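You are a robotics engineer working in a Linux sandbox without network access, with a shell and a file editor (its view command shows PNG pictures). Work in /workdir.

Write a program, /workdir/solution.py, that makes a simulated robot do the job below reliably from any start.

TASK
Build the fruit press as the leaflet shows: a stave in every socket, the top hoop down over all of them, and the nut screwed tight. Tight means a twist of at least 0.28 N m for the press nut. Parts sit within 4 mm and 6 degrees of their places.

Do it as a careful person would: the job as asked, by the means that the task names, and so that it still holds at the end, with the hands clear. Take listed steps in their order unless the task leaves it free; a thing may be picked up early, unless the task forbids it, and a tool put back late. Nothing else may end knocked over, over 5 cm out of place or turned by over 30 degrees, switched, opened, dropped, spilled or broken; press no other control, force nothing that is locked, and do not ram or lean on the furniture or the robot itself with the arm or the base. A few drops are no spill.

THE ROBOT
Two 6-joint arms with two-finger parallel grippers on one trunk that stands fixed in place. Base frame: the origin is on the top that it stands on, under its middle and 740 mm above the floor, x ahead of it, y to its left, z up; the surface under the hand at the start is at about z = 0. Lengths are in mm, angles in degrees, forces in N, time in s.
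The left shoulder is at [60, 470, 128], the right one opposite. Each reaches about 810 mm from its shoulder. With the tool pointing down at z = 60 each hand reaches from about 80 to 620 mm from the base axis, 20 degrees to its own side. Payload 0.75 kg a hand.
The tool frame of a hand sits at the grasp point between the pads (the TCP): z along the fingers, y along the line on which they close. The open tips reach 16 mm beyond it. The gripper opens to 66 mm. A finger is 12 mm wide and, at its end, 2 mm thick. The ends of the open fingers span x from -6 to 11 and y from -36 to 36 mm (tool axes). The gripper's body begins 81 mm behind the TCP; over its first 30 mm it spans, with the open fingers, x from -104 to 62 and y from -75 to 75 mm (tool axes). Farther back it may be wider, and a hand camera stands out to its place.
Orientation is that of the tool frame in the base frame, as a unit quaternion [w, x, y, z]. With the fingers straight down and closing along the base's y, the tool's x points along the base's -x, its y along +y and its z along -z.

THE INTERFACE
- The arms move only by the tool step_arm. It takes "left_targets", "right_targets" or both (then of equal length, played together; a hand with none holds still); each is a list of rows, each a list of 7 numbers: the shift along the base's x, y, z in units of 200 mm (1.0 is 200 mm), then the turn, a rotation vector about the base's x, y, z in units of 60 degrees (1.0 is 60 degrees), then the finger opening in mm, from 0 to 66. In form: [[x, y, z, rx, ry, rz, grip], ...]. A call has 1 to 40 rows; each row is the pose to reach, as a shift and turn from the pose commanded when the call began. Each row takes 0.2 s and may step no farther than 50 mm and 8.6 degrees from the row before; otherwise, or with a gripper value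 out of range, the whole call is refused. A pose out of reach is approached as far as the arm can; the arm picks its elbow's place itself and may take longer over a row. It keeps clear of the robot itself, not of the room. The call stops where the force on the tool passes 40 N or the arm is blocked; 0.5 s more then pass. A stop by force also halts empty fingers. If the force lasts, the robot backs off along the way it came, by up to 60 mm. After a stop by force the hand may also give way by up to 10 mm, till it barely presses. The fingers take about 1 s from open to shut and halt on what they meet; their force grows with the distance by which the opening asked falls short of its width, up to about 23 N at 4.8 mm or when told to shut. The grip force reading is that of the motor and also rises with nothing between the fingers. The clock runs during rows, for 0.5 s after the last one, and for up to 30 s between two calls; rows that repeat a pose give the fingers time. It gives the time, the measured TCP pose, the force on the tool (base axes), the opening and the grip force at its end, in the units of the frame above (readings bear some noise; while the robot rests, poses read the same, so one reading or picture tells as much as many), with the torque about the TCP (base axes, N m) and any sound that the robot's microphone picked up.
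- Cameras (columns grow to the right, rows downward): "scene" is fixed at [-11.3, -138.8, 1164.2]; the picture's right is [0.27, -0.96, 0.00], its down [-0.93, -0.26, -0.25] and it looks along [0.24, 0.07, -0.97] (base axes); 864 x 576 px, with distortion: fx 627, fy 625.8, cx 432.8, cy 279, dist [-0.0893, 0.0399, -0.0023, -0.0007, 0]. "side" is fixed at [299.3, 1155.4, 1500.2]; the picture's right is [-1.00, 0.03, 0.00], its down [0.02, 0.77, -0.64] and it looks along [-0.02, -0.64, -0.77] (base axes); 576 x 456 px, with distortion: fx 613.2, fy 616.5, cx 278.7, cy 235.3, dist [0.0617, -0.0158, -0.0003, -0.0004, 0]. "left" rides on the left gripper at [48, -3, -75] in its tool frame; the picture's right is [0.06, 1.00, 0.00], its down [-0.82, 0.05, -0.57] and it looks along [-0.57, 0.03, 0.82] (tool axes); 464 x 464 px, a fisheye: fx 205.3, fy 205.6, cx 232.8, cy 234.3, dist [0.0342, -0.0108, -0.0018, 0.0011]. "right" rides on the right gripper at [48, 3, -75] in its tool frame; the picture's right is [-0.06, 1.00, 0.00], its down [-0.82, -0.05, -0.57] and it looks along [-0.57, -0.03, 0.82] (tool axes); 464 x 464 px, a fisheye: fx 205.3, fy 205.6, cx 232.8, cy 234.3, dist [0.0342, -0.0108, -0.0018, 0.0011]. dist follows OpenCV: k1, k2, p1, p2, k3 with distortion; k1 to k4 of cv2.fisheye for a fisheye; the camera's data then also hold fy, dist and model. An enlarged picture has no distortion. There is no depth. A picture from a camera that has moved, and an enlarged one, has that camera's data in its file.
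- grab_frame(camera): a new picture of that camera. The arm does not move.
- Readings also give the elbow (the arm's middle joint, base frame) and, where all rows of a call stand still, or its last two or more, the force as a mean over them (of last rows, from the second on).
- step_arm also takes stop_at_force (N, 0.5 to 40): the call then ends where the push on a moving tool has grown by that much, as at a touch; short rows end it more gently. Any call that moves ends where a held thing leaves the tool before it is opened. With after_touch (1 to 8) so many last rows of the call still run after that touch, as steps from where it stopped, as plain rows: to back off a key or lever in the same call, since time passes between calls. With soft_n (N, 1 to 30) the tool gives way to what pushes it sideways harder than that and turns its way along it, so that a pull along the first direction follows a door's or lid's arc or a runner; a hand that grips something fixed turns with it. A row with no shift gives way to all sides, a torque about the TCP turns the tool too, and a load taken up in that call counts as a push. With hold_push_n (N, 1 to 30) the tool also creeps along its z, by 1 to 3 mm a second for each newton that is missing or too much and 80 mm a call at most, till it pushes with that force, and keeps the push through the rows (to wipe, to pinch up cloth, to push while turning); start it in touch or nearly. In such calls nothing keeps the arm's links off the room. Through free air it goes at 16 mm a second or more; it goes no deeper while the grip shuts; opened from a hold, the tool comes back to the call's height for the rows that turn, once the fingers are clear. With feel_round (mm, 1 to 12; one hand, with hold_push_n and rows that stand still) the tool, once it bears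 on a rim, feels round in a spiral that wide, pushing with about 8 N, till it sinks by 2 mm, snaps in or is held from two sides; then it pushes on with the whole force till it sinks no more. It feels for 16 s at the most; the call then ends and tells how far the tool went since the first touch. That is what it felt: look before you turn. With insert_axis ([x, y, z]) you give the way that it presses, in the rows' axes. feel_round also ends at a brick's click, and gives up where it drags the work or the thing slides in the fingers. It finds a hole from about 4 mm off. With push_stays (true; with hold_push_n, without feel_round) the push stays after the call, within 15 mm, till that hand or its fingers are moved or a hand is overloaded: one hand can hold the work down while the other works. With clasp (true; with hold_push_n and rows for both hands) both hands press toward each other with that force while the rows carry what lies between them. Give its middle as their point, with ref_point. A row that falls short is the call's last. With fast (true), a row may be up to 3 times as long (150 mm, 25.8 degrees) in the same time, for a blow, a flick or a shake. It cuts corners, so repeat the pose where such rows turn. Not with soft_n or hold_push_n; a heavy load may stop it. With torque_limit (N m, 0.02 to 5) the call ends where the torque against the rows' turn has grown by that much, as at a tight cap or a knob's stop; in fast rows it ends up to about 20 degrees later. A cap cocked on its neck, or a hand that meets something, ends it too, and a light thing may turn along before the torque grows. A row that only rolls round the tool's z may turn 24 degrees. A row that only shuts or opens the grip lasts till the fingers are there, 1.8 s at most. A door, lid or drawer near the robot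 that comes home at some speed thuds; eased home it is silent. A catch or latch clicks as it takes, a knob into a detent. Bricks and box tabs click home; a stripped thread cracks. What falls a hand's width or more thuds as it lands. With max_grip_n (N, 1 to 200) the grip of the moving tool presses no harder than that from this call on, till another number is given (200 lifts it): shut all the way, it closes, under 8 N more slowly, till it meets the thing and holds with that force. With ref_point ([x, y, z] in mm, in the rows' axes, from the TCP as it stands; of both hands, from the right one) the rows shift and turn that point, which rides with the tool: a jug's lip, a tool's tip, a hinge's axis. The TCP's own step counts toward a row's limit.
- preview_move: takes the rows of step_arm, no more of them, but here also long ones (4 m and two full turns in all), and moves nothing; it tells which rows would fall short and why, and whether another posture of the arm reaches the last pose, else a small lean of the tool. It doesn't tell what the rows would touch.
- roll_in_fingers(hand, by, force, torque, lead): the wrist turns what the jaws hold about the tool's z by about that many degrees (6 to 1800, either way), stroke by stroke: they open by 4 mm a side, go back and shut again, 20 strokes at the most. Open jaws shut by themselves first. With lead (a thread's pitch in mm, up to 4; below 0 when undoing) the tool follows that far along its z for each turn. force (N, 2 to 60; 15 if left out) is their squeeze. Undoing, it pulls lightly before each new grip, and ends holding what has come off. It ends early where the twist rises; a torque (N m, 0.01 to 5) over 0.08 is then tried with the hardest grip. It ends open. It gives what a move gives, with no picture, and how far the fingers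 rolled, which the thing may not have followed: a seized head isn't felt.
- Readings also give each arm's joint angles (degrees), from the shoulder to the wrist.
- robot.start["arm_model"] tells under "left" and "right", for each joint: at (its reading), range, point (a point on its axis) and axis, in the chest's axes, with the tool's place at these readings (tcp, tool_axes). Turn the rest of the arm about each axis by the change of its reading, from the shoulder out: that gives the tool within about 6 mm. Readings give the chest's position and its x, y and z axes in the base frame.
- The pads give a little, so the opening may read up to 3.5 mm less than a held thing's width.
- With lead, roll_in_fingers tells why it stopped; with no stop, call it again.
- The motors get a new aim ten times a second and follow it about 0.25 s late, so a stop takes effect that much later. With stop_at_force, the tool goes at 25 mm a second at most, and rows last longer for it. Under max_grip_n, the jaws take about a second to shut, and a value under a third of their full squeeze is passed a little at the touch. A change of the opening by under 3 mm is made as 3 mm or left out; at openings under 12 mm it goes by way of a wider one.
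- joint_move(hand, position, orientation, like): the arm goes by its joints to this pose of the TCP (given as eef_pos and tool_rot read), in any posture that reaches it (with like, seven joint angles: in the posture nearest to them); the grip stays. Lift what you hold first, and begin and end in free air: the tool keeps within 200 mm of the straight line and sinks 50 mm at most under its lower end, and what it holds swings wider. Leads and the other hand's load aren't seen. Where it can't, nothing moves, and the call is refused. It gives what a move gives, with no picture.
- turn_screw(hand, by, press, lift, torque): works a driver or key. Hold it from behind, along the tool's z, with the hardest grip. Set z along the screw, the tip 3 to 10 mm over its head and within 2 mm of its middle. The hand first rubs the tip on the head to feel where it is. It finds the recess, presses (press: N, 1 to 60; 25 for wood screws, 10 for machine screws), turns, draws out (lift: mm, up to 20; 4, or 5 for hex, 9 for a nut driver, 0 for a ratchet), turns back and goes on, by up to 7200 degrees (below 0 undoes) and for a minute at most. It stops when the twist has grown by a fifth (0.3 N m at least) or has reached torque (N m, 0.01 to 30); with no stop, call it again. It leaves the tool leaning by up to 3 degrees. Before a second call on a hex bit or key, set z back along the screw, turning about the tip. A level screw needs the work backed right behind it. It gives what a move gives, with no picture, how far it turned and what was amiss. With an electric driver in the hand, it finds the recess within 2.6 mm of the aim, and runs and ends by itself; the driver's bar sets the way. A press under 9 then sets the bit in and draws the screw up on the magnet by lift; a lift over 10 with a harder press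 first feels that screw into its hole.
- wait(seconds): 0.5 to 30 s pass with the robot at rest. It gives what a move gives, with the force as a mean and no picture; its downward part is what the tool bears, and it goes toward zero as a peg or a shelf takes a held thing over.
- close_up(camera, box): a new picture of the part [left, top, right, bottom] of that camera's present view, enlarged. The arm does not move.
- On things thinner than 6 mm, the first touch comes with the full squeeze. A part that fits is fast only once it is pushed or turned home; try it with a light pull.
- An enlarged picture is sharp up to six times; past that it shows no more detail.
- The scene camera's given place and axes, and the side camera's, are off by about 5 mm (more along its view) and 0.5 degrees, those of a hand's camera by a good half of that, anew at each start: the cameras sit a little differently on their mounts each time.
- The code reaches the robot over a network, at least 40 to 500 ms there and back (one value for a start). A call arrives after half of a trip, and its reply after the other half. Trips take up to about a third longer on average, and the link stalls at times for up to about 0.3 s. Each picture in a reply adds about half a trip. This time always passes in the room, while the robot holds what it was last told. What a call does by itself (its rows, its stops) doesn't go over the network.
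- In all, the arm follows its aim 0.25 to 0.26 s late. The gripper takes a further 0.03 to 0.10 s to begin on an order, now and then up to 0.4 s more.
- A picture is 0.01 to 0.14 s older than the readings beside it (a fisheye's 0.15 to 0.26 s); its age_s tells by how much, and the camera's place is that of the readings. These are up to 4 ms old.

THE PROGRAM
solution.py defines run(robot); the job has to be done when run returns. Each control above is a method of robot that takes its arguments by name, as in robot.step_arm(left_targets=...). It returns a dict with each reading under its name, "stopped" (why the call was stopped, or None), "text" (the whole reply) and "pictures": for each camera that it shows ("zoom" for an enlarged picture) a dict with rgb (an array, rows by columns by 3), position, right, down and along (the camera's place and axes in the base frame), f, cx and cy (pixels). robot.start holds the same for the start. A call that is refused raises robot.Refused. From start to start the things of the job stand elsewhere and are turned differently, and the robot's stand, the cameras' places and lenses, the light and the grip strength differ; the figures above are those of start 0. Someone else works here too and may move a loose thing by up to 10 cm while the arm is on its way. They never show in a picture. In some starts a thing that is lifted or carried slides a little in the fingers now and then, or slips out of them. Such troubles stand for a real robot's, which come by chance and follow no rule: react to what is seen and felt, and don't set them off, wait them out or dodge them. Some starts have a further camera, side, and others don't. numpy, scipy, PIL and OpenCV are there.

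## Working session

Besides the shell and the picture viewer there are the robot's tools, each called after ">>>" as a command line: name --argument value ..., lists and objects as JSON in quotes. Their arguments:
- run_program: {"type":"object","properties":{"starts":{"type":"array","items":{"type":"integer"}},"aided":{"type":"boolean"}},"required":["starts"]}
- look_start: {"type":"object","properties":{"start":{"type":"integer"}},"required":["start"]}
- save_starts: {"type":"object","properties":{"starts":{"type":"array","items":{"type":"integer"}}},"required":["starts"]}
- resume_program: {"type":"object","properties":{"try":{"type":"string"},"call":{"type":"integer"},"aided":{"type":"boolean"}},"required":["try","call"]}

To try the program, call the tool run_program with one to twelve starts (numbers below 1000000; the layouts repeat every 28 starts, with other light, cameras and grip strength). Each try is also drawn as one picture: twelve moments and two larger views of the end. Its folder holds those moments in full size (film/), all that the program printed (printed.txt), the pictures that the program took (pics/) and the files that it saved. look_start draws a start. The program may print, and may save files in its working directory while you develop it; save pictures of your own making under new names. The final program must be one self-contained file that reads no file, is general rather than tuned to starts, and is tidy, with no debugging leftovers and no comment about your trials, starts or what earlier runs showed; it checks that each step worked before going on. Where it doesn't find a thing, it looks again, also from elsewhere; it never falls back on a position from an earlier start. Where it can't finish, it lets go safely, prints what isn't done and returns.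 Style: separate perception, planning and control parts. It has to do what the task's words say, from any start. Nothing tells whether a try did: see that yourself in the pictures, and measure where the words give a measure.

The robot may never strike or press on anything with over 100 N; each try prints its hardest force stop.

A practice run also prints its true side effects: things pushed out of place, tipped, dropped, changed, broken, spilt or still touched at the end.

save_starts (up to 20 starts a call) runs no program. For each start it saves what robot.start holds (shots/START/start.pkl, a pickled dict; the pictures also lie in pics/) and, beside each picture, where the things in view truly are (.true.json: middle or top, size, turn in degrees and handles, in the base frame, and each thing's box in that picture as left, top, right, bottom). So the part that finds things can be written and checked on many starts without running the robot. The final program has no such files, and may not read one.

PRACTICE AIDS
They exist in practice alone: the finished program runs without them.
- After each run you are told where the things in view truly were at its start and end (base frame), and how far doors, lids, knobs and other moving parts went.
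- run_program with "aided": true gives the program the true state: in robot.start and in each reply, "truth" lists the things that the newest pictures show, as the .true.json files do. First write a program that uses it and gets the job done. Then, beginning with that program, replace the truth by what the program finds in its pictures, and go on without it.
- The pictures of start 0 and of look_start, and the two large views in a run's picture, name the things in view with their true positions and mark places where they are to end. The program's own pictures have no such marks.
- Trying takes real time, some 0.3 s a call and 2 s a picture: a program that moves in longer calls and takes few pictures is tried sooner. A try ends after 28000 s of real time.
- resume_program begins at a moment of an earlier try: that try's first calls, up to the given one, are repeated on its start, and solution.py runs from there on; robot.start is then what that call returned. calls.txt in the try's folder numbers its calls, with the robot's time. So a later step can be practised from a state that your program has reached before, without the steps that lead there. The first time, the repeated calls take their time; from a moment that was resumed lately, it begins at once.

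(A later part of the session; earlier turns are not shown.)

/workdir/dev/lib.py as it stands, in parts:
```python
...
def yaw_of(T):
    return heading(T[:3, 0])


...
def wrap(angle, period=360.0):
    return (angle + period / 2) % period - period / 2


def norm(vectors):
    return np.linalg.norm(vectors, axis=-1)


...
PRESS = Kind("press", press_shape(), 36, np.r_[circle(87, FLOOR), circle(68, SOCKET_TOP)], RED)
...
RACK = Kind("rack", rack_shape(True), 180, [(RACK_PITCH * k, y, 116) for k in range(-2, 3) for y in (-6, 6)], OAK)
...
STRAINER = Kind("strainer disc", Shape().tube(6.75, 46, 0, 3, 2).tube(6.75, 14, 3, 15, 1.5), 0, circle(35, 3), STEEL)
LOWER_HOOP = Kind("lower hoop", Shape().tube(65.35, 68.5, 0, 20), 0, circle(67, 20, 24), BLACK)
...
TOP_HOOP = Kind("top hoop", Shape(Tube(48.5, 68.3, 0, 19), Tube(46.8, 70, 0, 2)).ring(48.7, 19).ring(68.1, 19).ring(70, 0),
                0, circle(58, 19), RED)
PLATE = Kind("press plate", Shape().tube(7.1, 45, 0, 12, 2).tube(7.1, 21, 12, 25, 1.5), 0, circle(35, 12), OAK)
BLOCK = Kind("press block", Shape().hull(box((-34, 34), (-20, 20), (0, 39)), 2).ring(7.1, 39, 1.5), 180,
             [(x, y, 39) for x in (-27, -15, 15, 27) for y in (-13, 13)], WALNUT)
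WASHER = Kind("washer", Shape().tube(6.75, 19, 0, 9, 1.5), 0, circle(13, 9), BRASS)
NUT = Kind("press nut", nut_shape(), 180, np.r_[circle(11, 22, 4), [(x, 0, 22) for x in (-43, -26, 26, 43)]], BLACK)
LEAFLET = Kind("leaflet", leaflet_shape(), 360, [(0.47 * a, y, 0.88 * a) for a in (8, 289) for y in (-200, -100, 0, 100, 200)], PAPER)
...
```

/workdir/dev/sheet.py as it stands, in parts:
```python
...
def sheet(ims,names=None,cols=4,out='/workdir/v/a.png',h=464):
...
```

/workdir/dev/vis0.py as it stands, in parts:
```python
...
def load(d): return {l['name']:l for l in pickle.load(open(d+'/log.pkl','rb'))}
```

View /workdir/v/a.png

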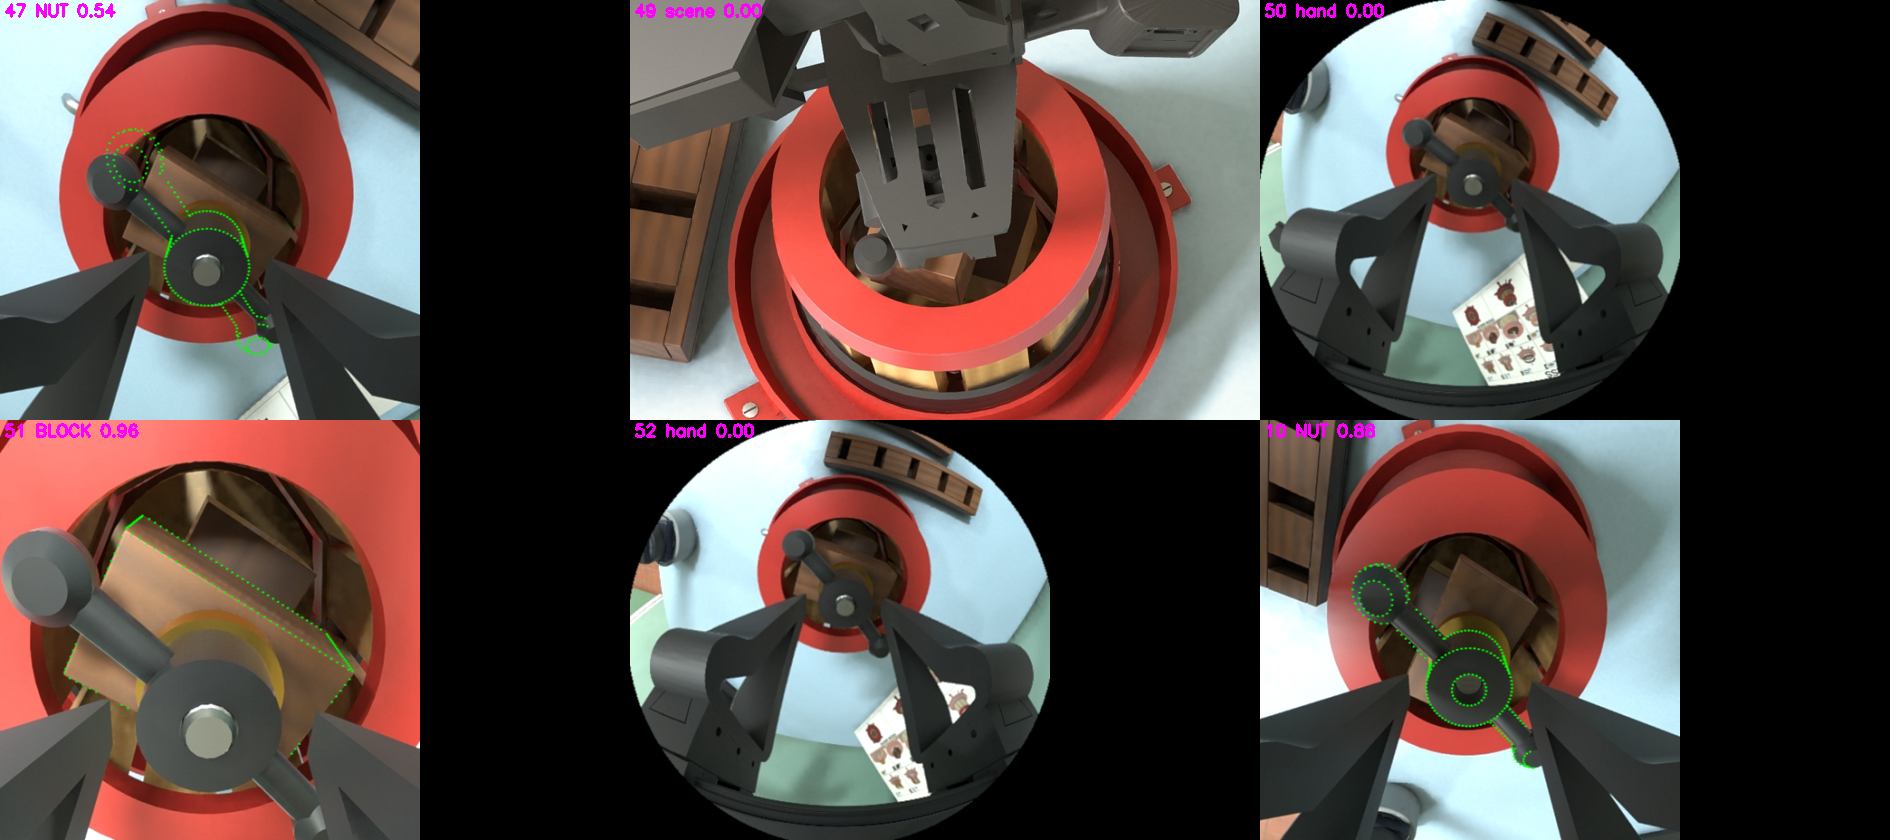

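```bash
cd /workdir; cat dev/tfind.py dev/tplan.py dev/sheet.py; ls /tmp/*.pkl; ls shots | wc -l; ls shots/0 shots/0/pics; python3 -c "
import json;d=json.load(open('shots/5/pics/000_scene.true.json'));print(str(d)[:700])"
```

```text
from fitgeo import *; import pickle,json,glob,time
KS=[PRESS,LEAFLET,RACK,STRAINER,LOWER_HOOP,TOP_HOOP,PLATE,BLOCK,WASHER,NUT]
ims=[];N=[]; OUT={}
for s in map(int,sys.argv[1:]):
    st=pickle.load(open('/workdir/shots/%d/start.pkl'%s,'rb')); v=View(st['pictures']['scene']); tr=json.load(open(glob.glob('/workdir/shots/%d/pics/*scene*.true.json'%s)[0]))['things']
    items=[]; t0=time.time(); line='%2d'%s
    for k in KS:
        f=find_all(v,k,(-100,760),(-720,720)); n=2 if k in(RACK,BLOCK) else 1; OUT[s,k.name]=f
        g=[]
        for sc,T in f:
            if all(norm(T[:2,3]-U[:2,3])>(55 if k is RACK else 20) for _,U in g): g.append((sc,T))
        items+=[(k.shape,T) for sc,T in g[:n]]
        tt=[t for t in tr if t['name']==k.name]; bad=tt and any(min(norm(np.array(t['centre'][:2])-T[:2,3]) for t in tt)>30 for sc,T in g[:n])
        line+=' %s:%s%s'%(k.name.split()[-1][:4],'/'.join('%d'%(sc*100) for sc,T in g[:n+1]),'!' if bad else '')
    print(line,'%.0fs'%(time.time()-t0)); ims.append(overlay(v,items,1)); N.append(s)
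pickle.dump((ims,N,OUT),open('/tmp/find_%s.pkl'%sys.argv[1],'wb'))
from fitgeo import *; import pickle,json,glob,time
OUT={**pickle.load(open('/tmp/find_0.pkl','rb'))[2],**pickle.load(open('/tmp/find_14.pkl','rb'))[2]}
class FA:
    def __init__(s,hand,y): s.hand=hand; s.linkage=Linkage([60,y,128]); s.calibration=Calibration(s.linkage,np.eye(4))
def mkworld(s):
    tr=json.load(open(glob.glob('/workdir/shots/%d/pics/*scene*.true.json'%s)[0]))['things']; flat=lambda T:upright(*T[:2,3],0,yaw_of(T))
    K={'oak stave':STAVE,'press block':BLOCK}; th=[Thing(K[t['name']],upright(*t['centre'][:2],6*(t['name']=='oak stave'),t['yaw'])) for t in tr if t['name'] in K]
    st=[t for t in th if t.kind is STAVE]
    for g in(st[:5],st[5:]):
        if len(g)==5: th.append(Thing(EMPTY_RACK,flat(g[2].pose)))
    for k in(LEAFLET,STRAINER,LOWER_HOOP,TOP_HOOP,PLATE,WASHER,NUT):
        if OUT[s,k.name]: th.append(Thing(k,flat(OUT[s,k.name][0][1])))
    return World(upright(*OUT[s,'press'][0][1][:2,3]),th,[FA('left',470),FA('right',-470)])
def tilt(G): return round(np.degrees(np.arctan2(-G[2,0],-G[2,2]))*-1)
if __name__=='__main__':
  for s in map(int,sys.argv[1:]):
    w=mkworld(s); line='%2d'%s; t0=time.time()
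    for step in w.steps:
        for seat in sorted(step,key=lambda seat:-norm(seat.pose[:3,3]-w.arms[0].linkage.shoulder)):
            line+=' |'+seat.kind.name.split()[-1][:3]
            for k in range(3):
                try: m=next_move(w,seat)
                except (Setback,ValueError) as e: line+=' FAIL'; break
                line+=' %s%d:%.0f'%(m.arm.hand[0].upper(),tilt(m.grasp),m.cost)+('d%d'%m.leave.drop if m.leave.drop else ''); m.thing.pose=m.seat.pose
                if m.seat is seat: m.thing.seat=seat; break
    print(line,'%.0fs'%(time.time()-t0))
import sys,pickle,numpy as np,cv2
def sheet(ims,names=None,cols=4,out='/workdir/v/a.png',h=464):
    ims=[cv2.resize(m,(int(m.shape[1]*h/m.shape[0]),h),interpolation=cv2.INTER_AREA if m.shape[0]>h else cv2.INTER_CUBIC) for m in ims]
    w=max(m.shape[1] for m in ims); cols=min(cols,len(ims)); rows=(len(ims)+cols-1)//cols
    W=np.zeros((rows*h,cols*w,3),np.uint8)
    for i,m in enumerate(ims):
        m=np.ascontiguousarray(m)
        if names: cv2.putText(m,str(names[i]),(4,16),0,.55,(255,0,255),2)
        W[i//cols*h:i//cols*h+h,i%cols*w:i%cols*w+m.shape[1]]=m
    cv2.imwrite(out,W[...,::-1])
if __name__=='__main__':
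    L=pickle.load(open(sys.argv[1]+'/log.pkl','rb')); D={l['name']:l for l in L}; n=sys.argv[4:]
    sheet([D[k]['pic']['rgb'] for k in n],n,cols=int(sys.argv[2]),h=int(sys.argv[3]))
/tmp/cal0.pkl
/tmp/cal1.pkl
/tmp/find_0.pkl
/tmp/find_14.pkl
/tmp/z10.pkl
28
shots/0:
pics
start.pkl

shots/0/pics:
000_left.json
000_left.png
000_left.true.json
000_right.json
000_right.png
000_right.true.json
000_scene.json
000_scene.png
000_scene.true.json
000_side.json
000_side.png
000_side.true.json
{'time_s': 0.0, 'things': [{'name': 'strainer disc', 'centre': [132.0, -171.0, 8.0], 'size': [92.0, 92.0, 15.0], 'yaw': -85.0, 'tilt': 0, 'foot_top_z': [0.0, 15.0], 'box': [457, 302, 499, 345]}, {'name': 'lower hoop', 'centre': [526.0, 258.0, 10.0], 'size': [137.0, 137.0, 20.0], 'yaw': -127.0, 'tilt': 0, 'foot_top_z': [0.0, 20.0], 'box': [212, 178, 275, 239]}, {'name': 'top hoop', 'centre': [303.0, -613.0, 10.0], 'size': [140.0, 140.0, 19.0], 'yaw': 78.0, 'tilt': 0, 'foot_top_z': [0.0, 19.0], 'box': [610, 165, 673, 227]}, {'name': 'oak stave', 'centre': [112.0, 30.0, 61.0], 'size': [10.0, 28.0, 110.0], 'yaw': -1.0, 'tilt': 0, 'foot_top_z': [6.0, 116.0], 'box': [382, 351, 398, 361]}, {'name':
```

```bash
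cd /workdir; OMP_NUM_THREADS=1 python3 - <<'EOF'
import sys; sys.path.insert(0,'dev')
from fitgeo import *; import pickle,json,glob
OUT={**pickle.load(open('/tmp/find_0.pkl','rb'))[2],**pickle.load(open('/tmp/find_14.pkl','rb'))[2]}
KS=[PRESS,LEAFLET,RACK,STRAINER,LOWER_HOOP,TOP_HOOP,PLATE,BLOCK,WASHER,NUT]
for s in range(28):
    tr=json.load(open('shots/%d/pics/000_scene.true.json'%s))['things']; line='%2d'%s
    for k in KS:
        f=OUT[s,k.name]; n=2 if k in(RACK,BLOCK) else 1; g=[]
        for sc,T in f:
            if all(norm(T[:2,3]-U[:2,3])>(55 if k is RACK else 20) for _,U in g): g.append((sc,T))
        tt=[t for t in tr if t['name']==k.name]; bad=tt and any(min(norm(np.array(t['centre'][:2])-T[:2,3]) for t in tt)>30 for sc,T in g[:n])
        line+=' %s:%s%s'%(k.name.split()[-1][:3],'/'.join('%d'%(sc*100) for sc,T in g[:n+1]),'!' if bad else '')
    T=OUT[s,'press'][0][1]; print(line,'nst',sum(t['name']=='oak stave' for t in tr),'n',len(tr),T[:3,3].round(),'%.1f'%wrap(yaw_of(T),36))
EOF
```

```text
 0 pre:97/25 lea:87/78 rac:91/90/38 dis:96/73 hoo:76/58 hoo:82/71 pla:98/41 blo:92/87/66 was:97/33 nut:95/66 nst 10 n 16 [312.  24.  -5.] 0.0
 1 pre:90/25 lea:98/49 rac:91/90/61 dis:95/66 hoo:86/73 hoo:81/66 pla:83/35 blo:94/94/73 was:95/53 nut:90/69 nst 10 n 16 [310.  23.  -7.] -0.1
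 2 pre:90/24 lea:93/66 rac:91/90/59 dis:97/73 hoo:73/60 hoo:92/69 pla:94/36 blo:93/91/80 was:100/45 nut:97/53 nst 10 n 16 [323. -21. -10.] 0.4
 3 pre:97/23 lea:80/77 rac:91/91/27 dis:95/73 hoo:65/55 hoo:86/60 pla:94/42 blo:100/83/72 was:76/44 nut:94/65 nst 10 n 16 [273. -28. -11.] -0.1
 4 pre:93/21 lea:56/29 rac:88/83/20 dis:93/64 hoo:67/48 hoo:87/73 pla:93/30 blo:98/91/66 was:99/46 nut:94/68 nst 10 n 16 [331. -13.  -9.] 0.5
 5 pre:32/15 lea:90/42 rac:89/65/64 dis:98/71 hoo:67/49 hoo:77/46 pla:94/30 blo:93/90/72 was:96/63 nut:88/67 nst 10 n 16 [ 318. -124.   -0.] -16.2
 6 pre:87/32 lea:80/53 rac:94/94/53 dis:91/80 hoo:92/71 hoo:100/72 pla:98/34 blo:98/85/79! was:99/47 nut:97/79 nst 10 n 16 [319.  86.   2.] 0.3
 7 pre:94/25 lea:69/58 rac:91/50/49 dis:98/73 hoo:57/53! hoo:85/64 pla:91/31 blo:100/99/89 was:86/48 nut:97/75 nst 10 n 16 [314. -23. -15.] 0.2
 8 pre:87/22 lea:83/49 rac:95/93/33 dis:94/72 hoo:75/48 hoo:83/70 pla:94/42 blo:100/100/69 was:98/50 nut:87/77 nst 10 n 16 [248. -79. -10.] -0.3
 9 pre:42/17 lea:92/74 rac:93/92/57 dis:79/74 hoo:66/64! hoo:88/39 pla:93/44 blo:98/88/87! was:98/43 nut:96/76 nst 10 n 16 [ 321. -137.   -3.] 15.7
10 pre:87/25 lea:94/75 rac:92/85/42 dis:97/64 hoo:74/56 hoo:80/61 pla:45/42! blo:93/78/63 was:97/49 nut:94/72 nst 10 n 16 [305. -72.  -8.] 0.3
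11 pre:85/23 lea:83/63 rac:83/81/39 dis:98/60 hoo:81/52 hoo:83/56 pla:90/39 blo:86/76/54 was:95/51 nut:93/67 nst 10 n 16 [330. -11.   0.] 0.5
12 pre:88/24 lea:58/50 rac:94/94/48 dis:96/67 hoo:78/69 hoo:61/59! pla:96/40 blo:96/88/65 was:98/58 nut:96/69 nst 10 n 16 [311. -19.   7.] -0.0
13 pre:92/20 lea:84/53 rac:90/63/42 dis:93/47 hoo:62/43 hoo:81/58 pla:95/33 blo:91/87/56 was:98/42 nut:94/52 nst 10 n 16 [308.  87.  -4.] -0.3
14 pre:95/29 lea:96/60 rac:93/91/42 dis:93/74 hoo:83/54 hoo:74/70 pla:98/30 blo:96/95/80 was:100/47 nut:95/68 nst 10 n 16 [323.  30.  -8.] 0.2
15 pre:84/22 lea:65/59 rac:91/84/27 dis:93/61 hoo:69/51 hoo:70/57 pla:82/37 blo:89/75/55! was:95/45 nut:90/53 nst 10 n 16 [318. -57. -10.] 0.5
16 pre:91/25 lea:89/48 rac:62/59/50 dis:97/57 hoo:60/57! hoo:91/69 pla:90/43 blo:100/95/72 was:97/53 nut:92/71 nst 10 n 16 [310. 149.  -0.] 0.0
17 pre:92/23 lea:63/47 rac:94/90/54 dis:95/62 hoo:64/46 hoo:63/44! pla:64/39 blo:94/94/62 was:93/45 nut:92/65 nst 10 n 16 [261. -79.  -6.] 0.4
18 pre:93/26 lea:97/51 rac:90/87/55 dis:93/64 hoo:76/70 hoo:87/67 pla:93/34 blo:91/82/80 was:100/51 nut:94/75 nst 10 n 16 [316.  32.  -9.] -0.2
19 pre:95/22 lea:97/96 rac:90/90/42 dis:95/73 hoo:70/53 hoo:83/63 pla:92/44 blo:92/83/82! was:97/44 nut:95/56 nst 10 n 16 [265.  43.  -2.] 0.3
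20 pre:94/21 lea:65/63 rac:91/85/36 dis:90/66 hoo:74/72 hoo:88/62 pla:93/40 blo:91/86/65 was:97/48 nut:94/65 nst 10 n 16 [311. -16.  -2.] -0.0
21 pre:90/21 lea:65/38 rac:87/82/52 dis:95/63 hoo:48/47 hoo:85/57 pla:89/31 blo:100/91/50 was:100/45 nut:93/62 nst 10 n 16 [322.  30. -10.] -0.1
22 pre:95/23 lea:96/66 rac:89/89/41 dis:94/69 hoo:61/52 hoo:80/63 pla:99/37 blo:93/89/61 was:94/29 nut:94/63 nst 10 n 16 [310.  39.  -8.] 0.1
23 pre:89/20 lea:84/40 rac:94/90/36 dis:94/63 hoo:53/50 hoo:65/50! pla:37/35! blo:91/89/84 was:94/44 nut:93/64 nst 10 n 16 [319. -75.  -4.] -0.6
24 pre:91/22 lea:99/76 rac:91/89/34 dis:97/71 hoo:72/56! hoo:84/61 pla:91/42 blo:100/98/65 was:92/44 nut:82/73 nst 10 n 16 [310. 136.  -2.] 0.1
25 pre:98/23 lea:92/78 rac:94/93/46 dis:94/72 hoo:75/54 hoo:88/60 pla:96/42 blo:96/86/76 was:49/40 nut:95/55 nst 10 n 16 [316.  32.   1.] 0.0
26 pre:93/19 lea:60/55 rac:89/89/23 dis:93/67 hoo:73/48 hoo:91/59 pla:87/34 blo:96/87/67 was:98/39 nut:96/64 nst 10 n 16 [312. -79.  -5.] -0.8
27 pre:94/28 lea:83/43 rac:94/83/46 dis:95/64 hoo:70/64! hoo:85/75 pla:87/32 blo:100/99/73 was:100/48 nut:97/71 nst 10 n 16 [307.  35.  -2.] 0.8
```

```bash
cd /workdir; OMP_NUM_THREADS=1 python3 - <<'EOF'
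import sys; sys.path.insert(0,'dev')
from sheet import *
a=pickle.load(open('/tmp/find_0.pkl','rb')); b=pickle.load(open('/tmp/find_14.pkl','rb')); D=dict(zip(a[1]+b[1],a[0]+b[0]))
S=[5,6,7,9,10,12,15,16,17,19,23,24]
sheet([D[s][20:520,40:830] for s in S],S,cols=3,h=420)
EOF
```

```text
(no output)
```

View /workdir/v/a.png

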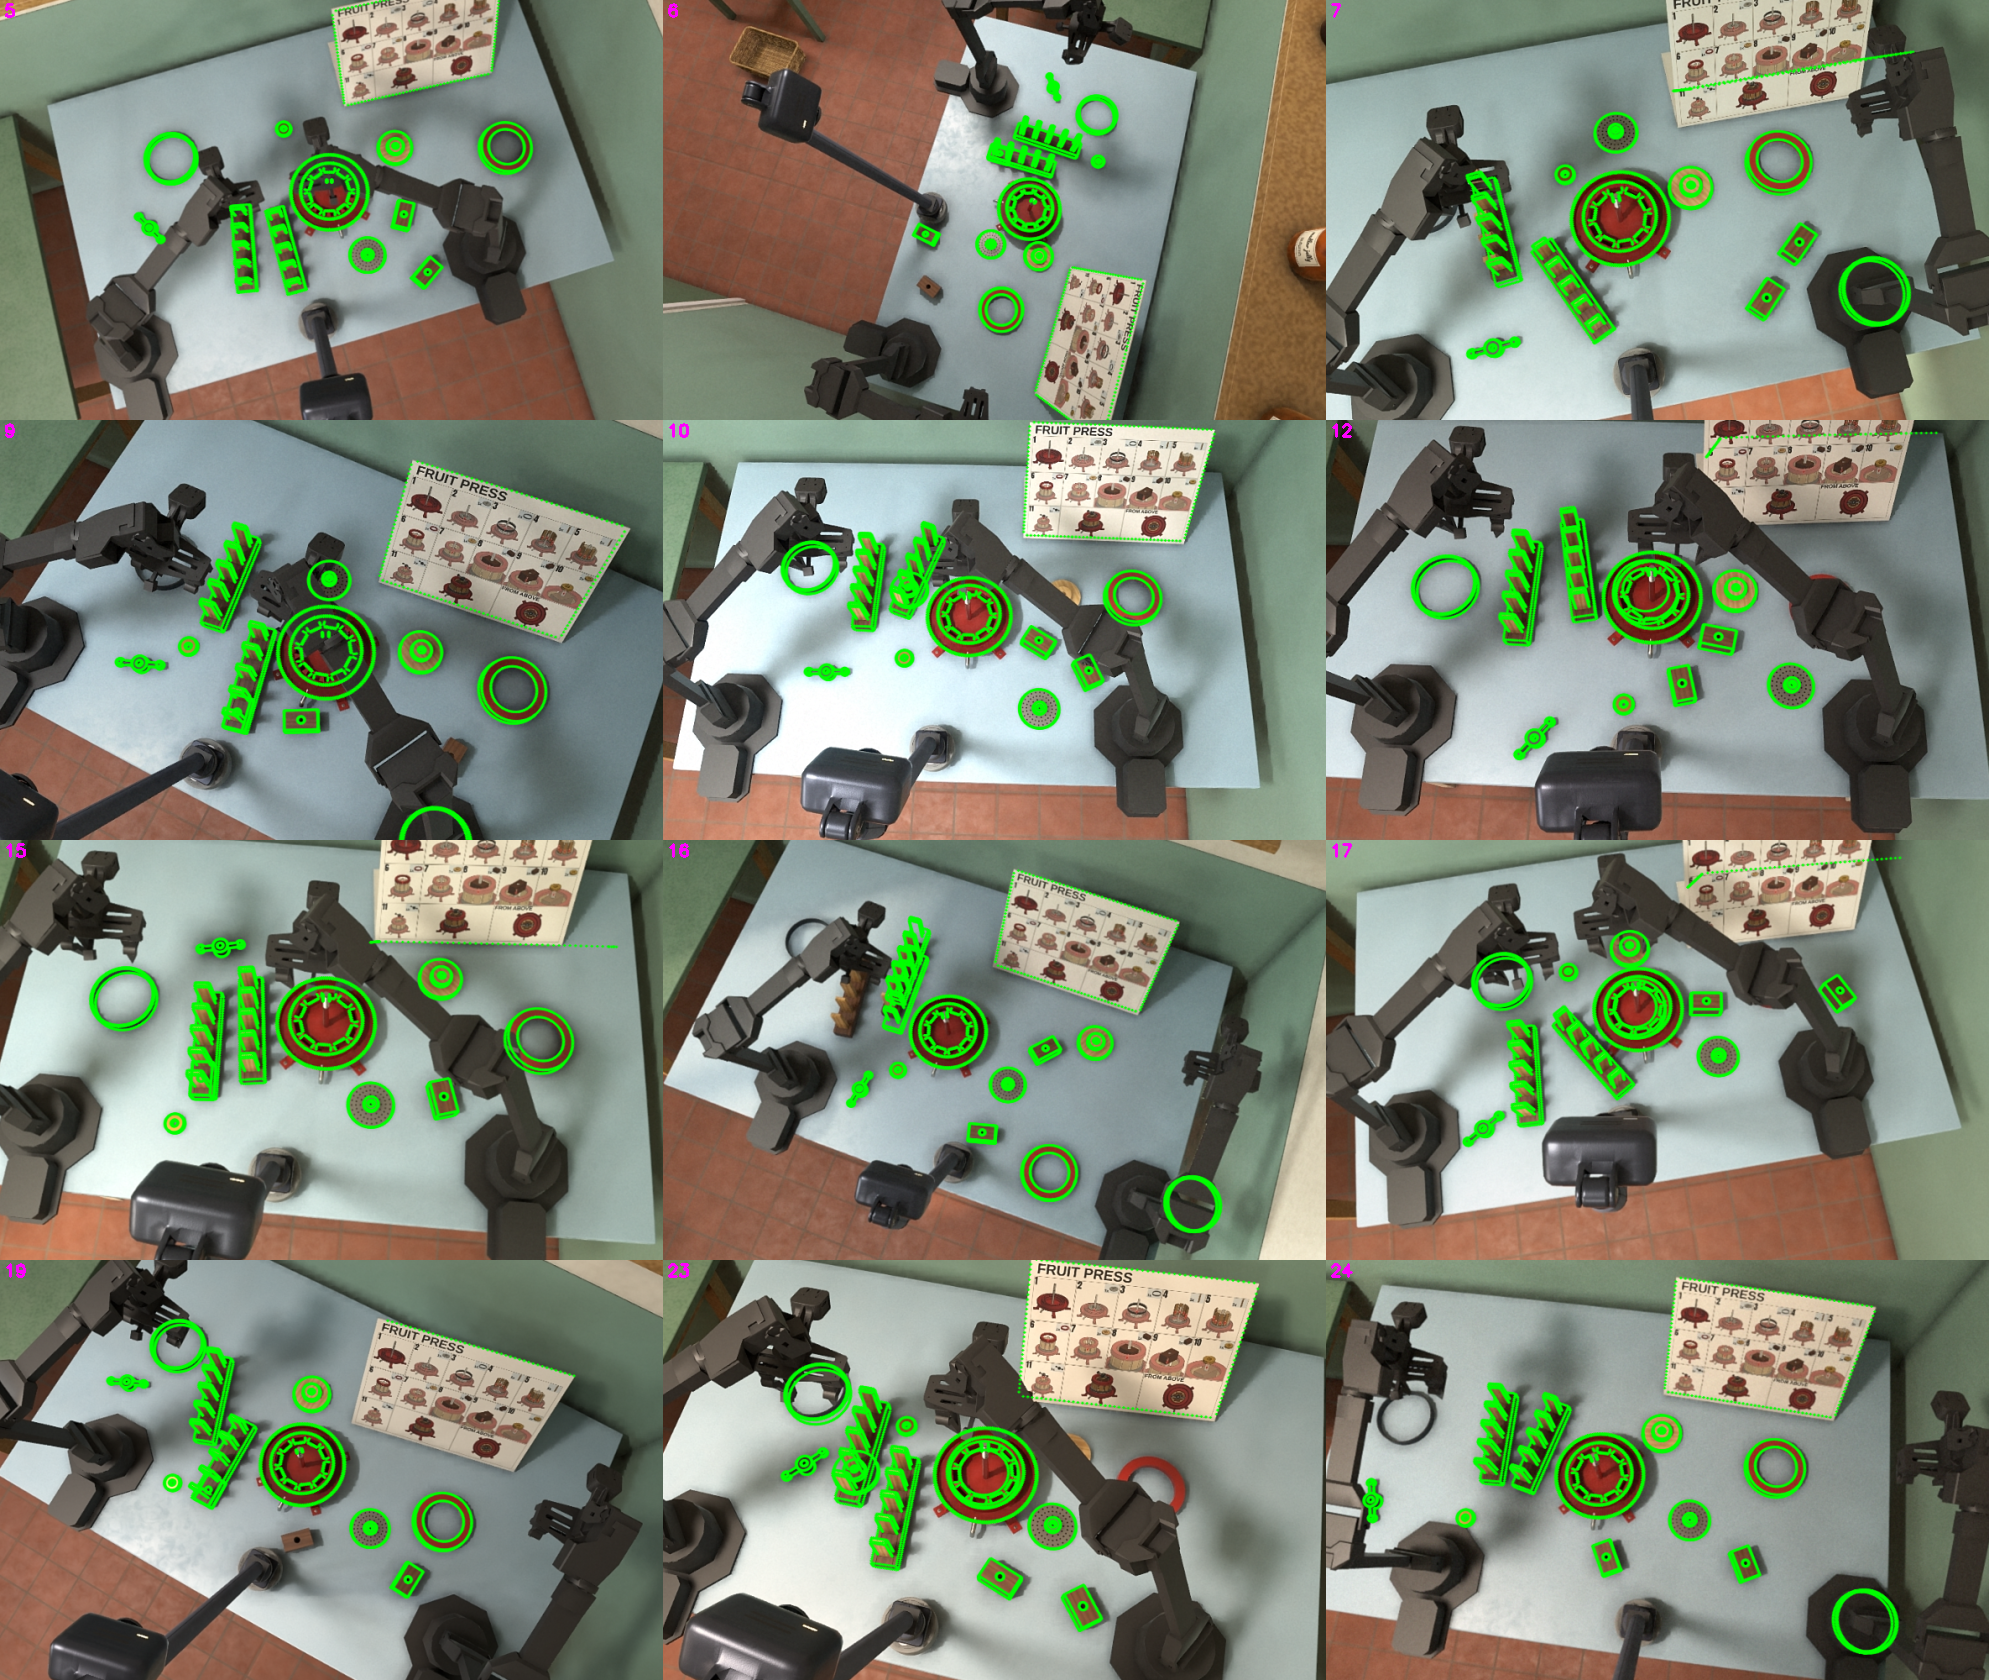

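```bash
cd /workdir; grep -o '#[0-9]* [A-Z_a-z]* [0-9.]* n[0-9]*' runs/012_start0/log.txt | awk '{a[$2]=a[$2]" "$3} END{for(k in a)print k,a[k]}'; grep -n -A26 'MOVE top hoop' runs/012_start0/log.txt | cut -c1-150; grep -A26 'MOVE lower hoop' runs/012_start0/log.txt | grep -v '^    #'| cut -c1-150; grep MOVE runs/012_start0/log.txt | cut -c1-140; python3 - <<'EOF'
import pickle,numpy as np
for s in range(28):
    st=pickle.load(open('shots/%d/start.pkl'%s,'rb')); print(s,np.round(st['left_eef_pos']),np.round(st['right_eef_pos']),np.round(st['pictures']['scene']['position']),'side' in st['pictures'],end=' | ' if s%2==0 else '\n')
EOF
```

```text
NUT  0.92 0.89 0.94 0.91
WASHER  0.98 0.98 1.00 0.99 0.97
BLOCK  0.90 0.89 0.90 0.83 0.83 0.95 0.91 0.86 0.96 0.96
STRAINER  0.92 0.92 0.90 0.88 0.94
other  1.00 1.00
PLATE  0.88 0.92 0.91 0.89 0.97
RACK  0.92 0.89
STAVE  0.91 0.89 0.92 0.94 0.88 0.92 0.98 0.99 0.89 0.88 0.88 0.98 0.96 0.97 0.82 0.93 0.96 0.97 0.95 0.86 0.91 0.95 0.95 0.99 0.87 0.92 0.94 0.98 0.97 0.84 0.95 0.96 0.92 0.93 0.89 0.98 0.94 0.98 0.97 0.96 0.90 0.94 0.95 0.95 0.94 0.82 0.97 0.93 0.91 0.86 0.94
TOP_HOOP  0.97 0.99 1.00 0.99 0.96
FEET  0.88 0.15 0.18 0.18 0.88 0.88 0.79 0.88 0.89 0.92 0.78 0.19 0.30 0.16 0.90 0.79 0.80 0.89 0.87 0.89 0.94 0.94 0.91 0.90 0.93 0.89 0.84 0.83 0.85 0.81 0.82 0.82 0.84 0.87 0.71 0.90 0.90 0.86 0.89
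LOWER_HOOP  0.95 0.95 0.94 0.95 0.95
312:MOVE top hoop right tilt 10 cost 2.1 drop 0  from [ 382.4 -415.6    0. ] to [  0.   0. 139.] (0.5s)
313-  travel l [ -7.3 438.9 328.9] lean 2.3 w66.1 c307 t665 +1 
314-  travel r [  69.9 -498.2   70.6] lean 9.6 w45.8 c308 t669 +2 
315-    #98 TOP_HOOP 0.97 n252 [ 0.5 -0.2 -0.   5.2  3.5  3.3]
316-  slide=True r [  77.5 -495.4   45.1] lean 10.0 w45.8 c310 t672 +1 [ 0.3  0.  -0.3 -0.2  1.  -1.7]
317-  slide=True r [  78.1 -494.2   23.2] lean 10.2 w45.8 c311 t674 +1 [ 0.1  0.2 -0.4 -0.9 -0.1  0.2]
318-    #99 TOP_HOOP 0.99 n239 [ 0.1 -0.3  0.   1.1 -0.1  0.4]
319-  trim=True r [  79.  -493.9   22. ] lean 10.2 w45.8 c314 t678 +2 [ 0.3  0.2  0.2 -0.7 -0.5 -0.6]
320-  grip=True r [  78.5 -493.6   22. ] lean 10.1 w19.9 c315 t679 +1 
321-  slide=True r [  76.  -435.8   30.7] lean 0.6 w19.9 c316 t682 +1 [-0.  -0.4  0.2  0.3  0.6  1.5]
322-    #100 TOP_HOOP 1.00 n211 [-0.1 -0.3 -0.   0.3  0.7 -0.4]
323-  travel r [ -1.3   0.2 167. ] lean 0.3 w19.9 c318 t692 +1 
324-    #101 TOP_HOOP 0.99 n208 [-0.   0.1 -0.   0.   0.   0. ]
325-    #102 FEET 0.87 n209 [ 0.5 -0.1 -0.3  1.   1.3 -5.1]
326-  slide=True r [  0.1   0.  164.8] lean 0.3 w19.9 c321 t695 +1 [ 0.2 -0.2 -0.1 -0.2 -0.1  1.1]
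327-  slide=True r [  0.1   0.  156.9] lean 0.7 w19.9 c322 t697 +1 [-0.1 -0.1 -0.1 -0.3 -0.2 -0.8]
328-  trim=True r [  0.1   0.  156.9] lean 0.7 w19.9 c322 t697 +0 [-0.1 -0.1 -0.1 -0.2 -0.2 -0.9]
329-  enter=True r [ -0.5   1.  138.8] lean 0.9 w19.9 c323 t699 +2 
330-  slide=True r [ -0.2   1.4 137. ] lean 0.1 w19.9 c324 t701 +1 [ 0.1 -0.  -0.1  0.1 -1.5  0.5]
331-  grip=True r [  0.3   2.  139.1] lean 0.3 w28.0 c325 t702 +1 
332-  slide=True r [ 32.  -47.  187.8] lean 10.6 w28.0 c326 t704 +1 [-0.3  0.2  0.3 -0.7 -1.2 -2.4]
333-    #103 TOP_HOOP 0.96 n235 [-1.   0.6 -0.  -0.4 -0.  -5.5]
334-CHECKPOINT call 327
335-MOVE press plate left tilt 10 cost 4.5 drop 66  from [ 132.7 -110.     0. ] to [ 0.  0. 55.] (6.1s)
336-  travel r [  -2.4 -497.5  331.2] lean 2.4 w65.8 c328 t718 +1 
337-  travel l [-178.8 -134.    79.7] lean 9.7 w66.1 c329 t728 +2 
338-    #104 PLATE 0.88 n338 [ 0.3  0.6  0.   2.8  1.9 -1.2]
MOVE lower hoop left tilt 20 cost 2.9 drop 5  from [564.3 347.4   0. ] to [ 0.  0. 62.] (2.7s)
  travel r [  -6.6 -503.9  322.1] lean 1.5 w66.1 c47 t131 +1 
  travel l [270.3 387.7  75.7] lean 20.1 w28.0 c48 t135 +2 
  slide=True l [271.4 391.4  44.5] lean 20.0 w28.0 c50 t138 +1 [-0.3  0.   0.1  0.5  1.5  1. ]
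  slide=True l [272.  394.9  25.1] lean 20.1 w28.0 c51 t140 +1 [-0.1  0.1  0.2 -0.2 -2.   0.4]
  trim=True l [272.1 393.8  22.9] lean 20.1 w28.0 c55 t145 +3 [ 0.   0.1  0.2 -0.1 -1.   0.6]
  grip=True l [271.9 393.7  22.8] lean 20.1 w2.8 c56 t146 +1 
  slide=True l [253.2 328.8  27.4] lean 0.7 w2.8 c57 t149 +1 [ 0.  -0.7 -0.   1.9 -0.   4.8]
  travel l [-0.4 -0.1 90.4] lean 0.5 w2.8 c60 t160 +2 
  slide=True l [-0.2 -1.3 90.4] lean 0.8 w3.1 c63 t164 +1 [ 0.8  0.2  0.2  0.2  1.4 -7.1]
  slide=True l [ 1.5 -3.9 90.5] lean 2.6 w3.1 c64 t166 +1 [  1.8   0.7  -0.   -0.9   3.1 -17.2]
  trim=False l [ 0.7  0.1 74. ] lean 1.4 w2.8 c71 t175 +7 [-0.2  0.9 -0.3 -0.3 -0.6 -0.9]
  enter=True l [-0.6  1.3 61.5] lean 0.8 w2.8 c72 t178 +9 
  slide=True l [-1.8  2.4 65.1] lean 0.5 w2.8 c73 t179 +1 [-0.4 -0.3 -0.1  1.8 -2.3  1.9]
  grip=True l [-1.9  1.5 66.8] lean 0.3 w10.8 c74 t180 +1 
  slide=True l [ 55.6  34.7 114.9] lean 19.7 w10.8 c75 t183 +1 [ 0.1 -0.1 -0.4  2.1 -0.9 -1.8]
CHECKPOINT call 76
MOVE stave right tilt 40 cost 5.9 drop 0  from [264.5 158.6   6. ] to [ 17.8 -54.8  40. ] (0.5s)
  travel l [ -8.2 443.  328.4] lean 1.7 w66.1 c77 t191 +1 
  travel r [-47.9 130.3 168.3] lean 40.3 w25.9 c78 t199 +2 
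MOVE strainer disc right tilt 20 cost 6.0 drop 48  from [ 207.7 -320.2    0. ] to [ 0.  0. 40.] (2.5s)
MOVE lower hoop left tilt 20 cost 2.9 drop 5  from [564.3 347.4   0. ] to [ 0.  0. 62.] (2.7s)
MOVE stave right tilt 40 cost 5.9 drop 0  from [264.5 158.6   6. ] to [ 17.8 -54.8  40. ] (0.5s)
MOVE stave left tilt 20 cost 5.0 drop 0  from [314.4 163.7   6. ] to [ 46.6 -33.9  40. ] (0.5s)
MOVE stave left tilt 10 cost 2.0 drop 0  from [359.2 168.1   6. ] to [57.6  0.  40. ] (0.3s)
MOVE stave left tilt 10 cost 1.6 drop 0  from [404.  172.5   6. ] to [46.6 33.9 40. ] (0.3s)
MOVE stave left tilt 0 cost 1.6 drop 0  from [194.7 252.5   6. ] to [17.8 54.8 40. ] (0.3s)
MOVE stave left tilt 10 cost 2.6 drop 0  from [448.8 176.9   6. ] to [-17.8 -54.8  40. ] (0.3s)
MOVE stave left tilt 10 cost 1.8 drop 0  from [245.  251.7   6. ] to [-46.6 -33.9  40. ] (0.3s)
MOVE stave left tilt 0 cost 1.7 drop 0  from [289.9 249.3   6. ] to [-57.6   0.   40. ] (0.1s)
MOVE stave left tilt 0 cost 2.0 drop 0  from [334.8 246.9   6. ] to [-46.6  33.9  40. ] (0.2s)
MOVE stave left tilt 0 cost 2.2 drop 0  from [379.8 244.5   6. ] to [-17.8  54.8  40. ] (0.1s)
MOVE top hoop right tilt 10 cost 2.1 drop 0  from [ 382.4 -415.6    0. ] to [  0.   0. 139.] (0.5s)
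MOVE press plate left tilt 10 cost 4.5 drop 66  from [ 132.7 -110.     0. ] to [ 0.  0. 55.] (6.1s)
MOVE press block left tilt 10 cost 3.6 drop 30  from [134.2  13.6   0. ] to [ 0.  0. 80.] (0.9s)
MOVE press block right tilt 30 cost 6.8 drop 0  from [ 461.  -166.8    0. ] to [  0.   0. 119.] (0.2s)
MOVE washer left tilt 10 cost 2.4 drop 6  from [ 74.5 187.9   0. ] to [  0.   0. 158.] (0.5s)
MOVE press nut left tilt 10 cost 2.6 drop 0  from [380.9 357.1   0. ] to [  0.   0. 167.] (0.1s)
0 [320. 342. 303.] [ 301. -470.  326.] [ -11. -139. 1164.] True | 1 [282. 423. 345.] [ 300. -469.  326.] [ -16.  193. 1219.] True
2 [289. 414. 303.] [ 300. -470.  326.] [ -60.   17. 1264.] True | 3 [302. 290. 348.] [ 300. -470.  346.] [-108. -145. 1252.] True
4 [345. 354. 302.] [ 300. -470.  326.] [ -28.   48. 1171.] True | 5 [272. 101. 302.] [ 270. -104.  301.] [  -9.  -29. 1590.] True
6 [301. 463. 344.] [ 300. -470.  326.] [ 266. -155. 1216.] True | 7 [290. 204. 330.] [ 300. -470.  326.] [ -48.  -28. 1225.] True
8 [313. 322. 303.] [ 301. -470.  326.] [-196.   86. 1541.] True | 9 [258. 132. 301.] [274. -96. 301.] [  28. -289. 1230.] True
10 [296. 195. 333.] [280. -79. 301.] [-147. -145. 1245.] True | 11 [291. 301. 332.] [ 301. -470.  326.] [-166. -221. 1571.] True
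12 [318. 272. 302.] [284. -59. 300.] [-160.  -41. 1213.] True | 13 [289. 422. 304.] [ 300. -470.  326.] [-117.   86. 1214.] True
14 [324. 419. 331.] [ 300. -470.  326.] [ 137.  -32. 1299.] True | 15 [304. 288. 303.] [285. -58. 303.] [-136. -108. 1193.] True
16 [288. 304. 334.] [ 301. -470.  326.] [-138. -137. 1566.] True | 17 [259. 131. 302.] [285. -56. 300.] [-184.  -51. 1165.] True
18 [284. 441. 303.] [ 300. -470.  326.] [ 390.   78. 1238.] True | 19 [317. 359. 303.] [ 300. -470.  326.] [  50. -149. 1206.] True
20 [274. 317. 328.] [ 300. -470.  326.] [-144.  -48. 1182.] True | 21 [236. 346. 374.] [ 301. -470.  327.] [-179.   64. 1246.] True
22 [275. 316. 303.] [ 301. -470.  326.] [   6. -165. 1207.] True | 23 [287. 209. 302.] [281. -70. 301.] [-125. -185. 1144.] True
24 [363. 455. 303.] [ 300. -470.  326.] [ -30.  -38. 1247.] True | 25 [244. 374. 391.] [ 300. -470.  326.] [ -18. -120. 1163.] True
26 [310. 345. 343.] [ 300. -470.  326.] [-156.  -92. 1198.] True | 27 [353. 381. 302.] [ 301. -470.  326.] [ -32.  179. 1237.] True
```

```bash
cd /workdir; grep -B12 -A12 'enter=False' runs/012_start0/log.txt | cut -c1-130; grep LOWER_HOOP runs/01[12]_start0/log.txt; grep -E 'enter=|trim=' runs/012_start0/log.txt | awk '/trim/{t=$0} /enter/{print t}' | cut -c1-120
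```

```text
  slide=True l [-23.1 221.7 116.6] lean 0.2 w25.9 c235 t520 +1 [ 0.  -0.2  0.  -0.3  0.8  1.4]
    #79 STAVE 0.94 n176 [-0.  -0.   0.1  0.2  0.2  0.2]
  trim=True l [-24.1 223.2 115.1] lean 0.6 w25.9 c237 t522 +1 [-0.4 -0.5  0.2  0.9 -0.6  0.9]
  grip=True l [-24.1 223.4 115. ] lean 0.7 w9.1 c238 t523 +1 
  slide=True l [-25.3 227.1  37.5] lean 0.1 w9.1 c239 t526 +1 [-0.1 -0.   0.   0.3 -0.6  0.5]
    #80 STAVE 0.98 n192 [-0.1  0.5 -0.2  0.9 -0.1 -1.6]
  travel l [-55.3   0.3  91.7] lean 0.1 w9.1 c241 t534 +1 
    #81 STAVE 0.97 n191 [ 0.  0. -0.  0.  0. -0.]
    #82 FEET 0.81 n299 [-0.9 -0.8 -0.2 -0.3 -1.3 -3.2]
  slide=True l [-57.6  -1.3  85.1] lean 0.2 w9.1 c244 t538 +1 [ 0.1  0.1  0.1  0.2  1.1 -0.1]
  slide=True l [-58.2  -0.2  66.5] lean 0.8 w9.1 c245 t540 +1 [ 0.1  0.1  0.2  1.1 -0.7  0.4]
  trim=True l [-56.9  -0.5  67.8] lean 1.0 w9.1 c247 t543 +2 [ 0.2  0.3 -0.1 -0.2 -0.3 -0.9]
  enter=False l [-56.   -1.5  62.2] lean 0.8 w9.1 c248 t545 +4 
  slide=True l [-55.8  -1.9  75.5] lean 0.9 w9.1 c249 t548 +1 [ 0.1  0.1  0.   0.   0.3 -1.4]
  slide=True l [-57.9  -1.1  89.2] lean 0.2 w9.1 c250 t549 +1 [-0.1 -0.1  0.   0.1  1.3  1.8]
    #83 STAVE 0.96 n189 [ 0.   0.2  0.1 -0.   0.   0.1]
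    #84 FEET 0.82 n306 [-0.2 -0.1 -0.2  0.2  0.2  0.5]
  slide=True l [-57.3   0.6  84.1] lean 0.2 w9.1 c253 t553 +1 [-0.2  0.   0.2 -0.2 -0.3  0.9]
  slide=True l [-56.8   0.5  66.7] lean 0.5 w9.1 c254 t555 +1 [-0.3  0.1  0.3 -0.2 -0.8  0.2]
  trim=True l [-56.8  -1.1  66.7] lean 1.0 w9.1 c256 t558 +2 [ 0.3  0.2 -0.  -0.4  0.2  0.2]
  enter=True l [-57.9   0.7  52.8] lean 0.5 w9.1 c257 t560 +4 
  slide=True l [-58.2   1.   41.6] lean 0.1 w9.1 c258 t562 +1 [ 0.1  0.1  0.   0.7 -1.2 -3.1]
  grip=True l [-58.4   1.5  40.6] lean 0.1 w17.8 c259 t564 +1 
  slide=True l [-58.6  -0.3 175.5] lean 0.6 w17.8 c260 t566 +1 [-0.1  0.1 -0.   0.1 -1.  -0.3]
    #85 STAVE 0.90 n200 [ 0.9  1.2  0.3 -0.8  0.8  1.8]
runs/011_start0/log.txt:    #28 LOWER_HOOP 0.93 n371 [-0.2  0.  -0.   2.7  4.9 -3.2]
runs/011_start0/log.txt:    #29 LOWER_HOOP 0.98 n330 [ 0.  -0.1  0.   0.2  0.5  0.3]
runs/011_start0/log.txt:    #30 LOWER_HOOP 0.96 n256 [-0.9  0.2 -0.   0.3 -0.4 -0.2]
runs/011_start0/log.txt:    #31 LOWER_HOOP 0.94 n251 [-0.1  0.2  0.  -0.2  0.   0.2]
runs/011_start0/log.txt:    #33 LOWER_HOOP 0.96 n335 [-0.1  0.1 -0.  -0.8  0.2  3.1]
runs/012_start0/log.txt:    #28 LOWER_HOOP 0.95 n390 [-0.2  0.  -0.   2.5  4.5  0.9]
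runs/012_start0/log.txt:    #29 LOWER_HOOP 0.95 n290 [-0.  -0.  -0.   0.2 -0.2  0.1]
runs/012_start0/log.txt:    #30 LOWER_HOOP 0.94 n257 [ 2.1 -1.1 -0.  -2.8  0.6  0.2]
runs/012_start0/log.txt:    #31 LOWER_HOOP 0.95 n261 [ 0.2 -0.3 -0.   0.1  0.1  0.1]
runs/012_start0/log.txt:    #33 LOWER_HOOP 0.95 n327 [-0.  -0.2 -0.   0.2  1.2 -0. ]
  trim=True r [ -0.1  -0.8 196.4] lean 0.8 w27.6 c41 t110 +4 [-0.1  0.1  0.1 -0.2  0.1  1.6]
  trim=False l [ 0.7  0.1 74. ] lean 1.4 w2.8 c71 t175 +7 [-0.2  0.9 -0.3 -0.3 -0.6 -0.9]
  trim=False r [ 17.  -55.9  64.5] lean 0.2 w9.1 c99 t238 +7 [ 0.5 -0.1 -0.2  1.   1.8  2.4]
  trim=True l [ 47.  -34.6  66.5] lean 0.6 w9.1 c120 t286 +0 [ 0.1 -0.1  0.2  0.1  0.2  0.4]
  trim=True l [58.2  0.1 67.5] lean 0.6 w9.1 c139 t325 +0 [-0.2  0.2 -0.2 -0.1 -0.6 -0.6]
  trim=True l [46.8 33.2 67.6] lean 0.6 w9.1 c164 t371 +5 [-0.2  0.1  0.1  0.3  0.1 -0.7]
  trim=True l [18.4 54.1 67.8] lean 0.7 w9.1 c183 t409 +0 [ 0.  -0.2 -0.1 -0.1  0.  -0.9]
  trim=True l [-17.8 -55.   64.9] lean 0.7 w9.1 c208 t459 +6 [ 0.1 -0.   0.   0.3 -0.4  2. ]
  trim=True l [-46.5 -34.5  68. ] lean 0.9 w9.1 c226 t500 +0 [ 0.3 -0.2 -0.   0.3 -0.1 -1.1]
  trim=True l [-56.9  -0.5  67.8] lean 1.0 w9.1 c247 t543 +2 [ 0.2  0.3 -0.1 -0.2 -0.3 -0.9]
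  trim=True l [-56.8  -1.1  66.7] lean 1.0 w9.1 c256 t558 +2 [ 0.3  0.2 -0.  -0.4  0.2  0.2]
  trim=True l [-46.5  32.7  67.4] lean 1.0 w9.1 c280 t606 +4 [ 0.2 -0.  -0.   0.3  0.3 -0.5]
  trim=True l [-17.8  53.7  66.6] lean 0.9 w9.1 c301 t650 +1 [0.1 0.  0.2 0.5 0.3 0.2]
  trim=True r [  0.1   0.  156.9] lean 0.7 w19.9 c322 t697 +0 [-0.1 -0.1 -0.1 -0.2 -0.2 -0.9]
  trim=False l [  0.9   1.6 197. ] lean 0.9 w40.9 c351 t764 +7 [-0.1  0.4 -0.  -1.2 -0.9  0.9]
  trim=True l [ -0.6   1.  198.3] lean 0.5 w39.2 c375 t815 +6 [-0.1 -0.2  0.   0.3 -0.3 -0.4]
  trim=False r [ -0.2  -0.4 193.7] lean 0.2 w39.5 c401 t872 +7 [ 0.6  0.  -0.   0.  -0.2  4.3]
  trim=True l [ -0.4   0.8 200. ] lean 1.0 w37.1 c427 t927 +6 [ 0.3  0.1  0.1  0.1 -0.2 -2.1]
  trim=True l [ -0.    0.9 198.2] lean 1.1 w31.5 c450 t975 +4 [ 0.4 -0.   0.1 -0.3 -0.2 -0.2]
```

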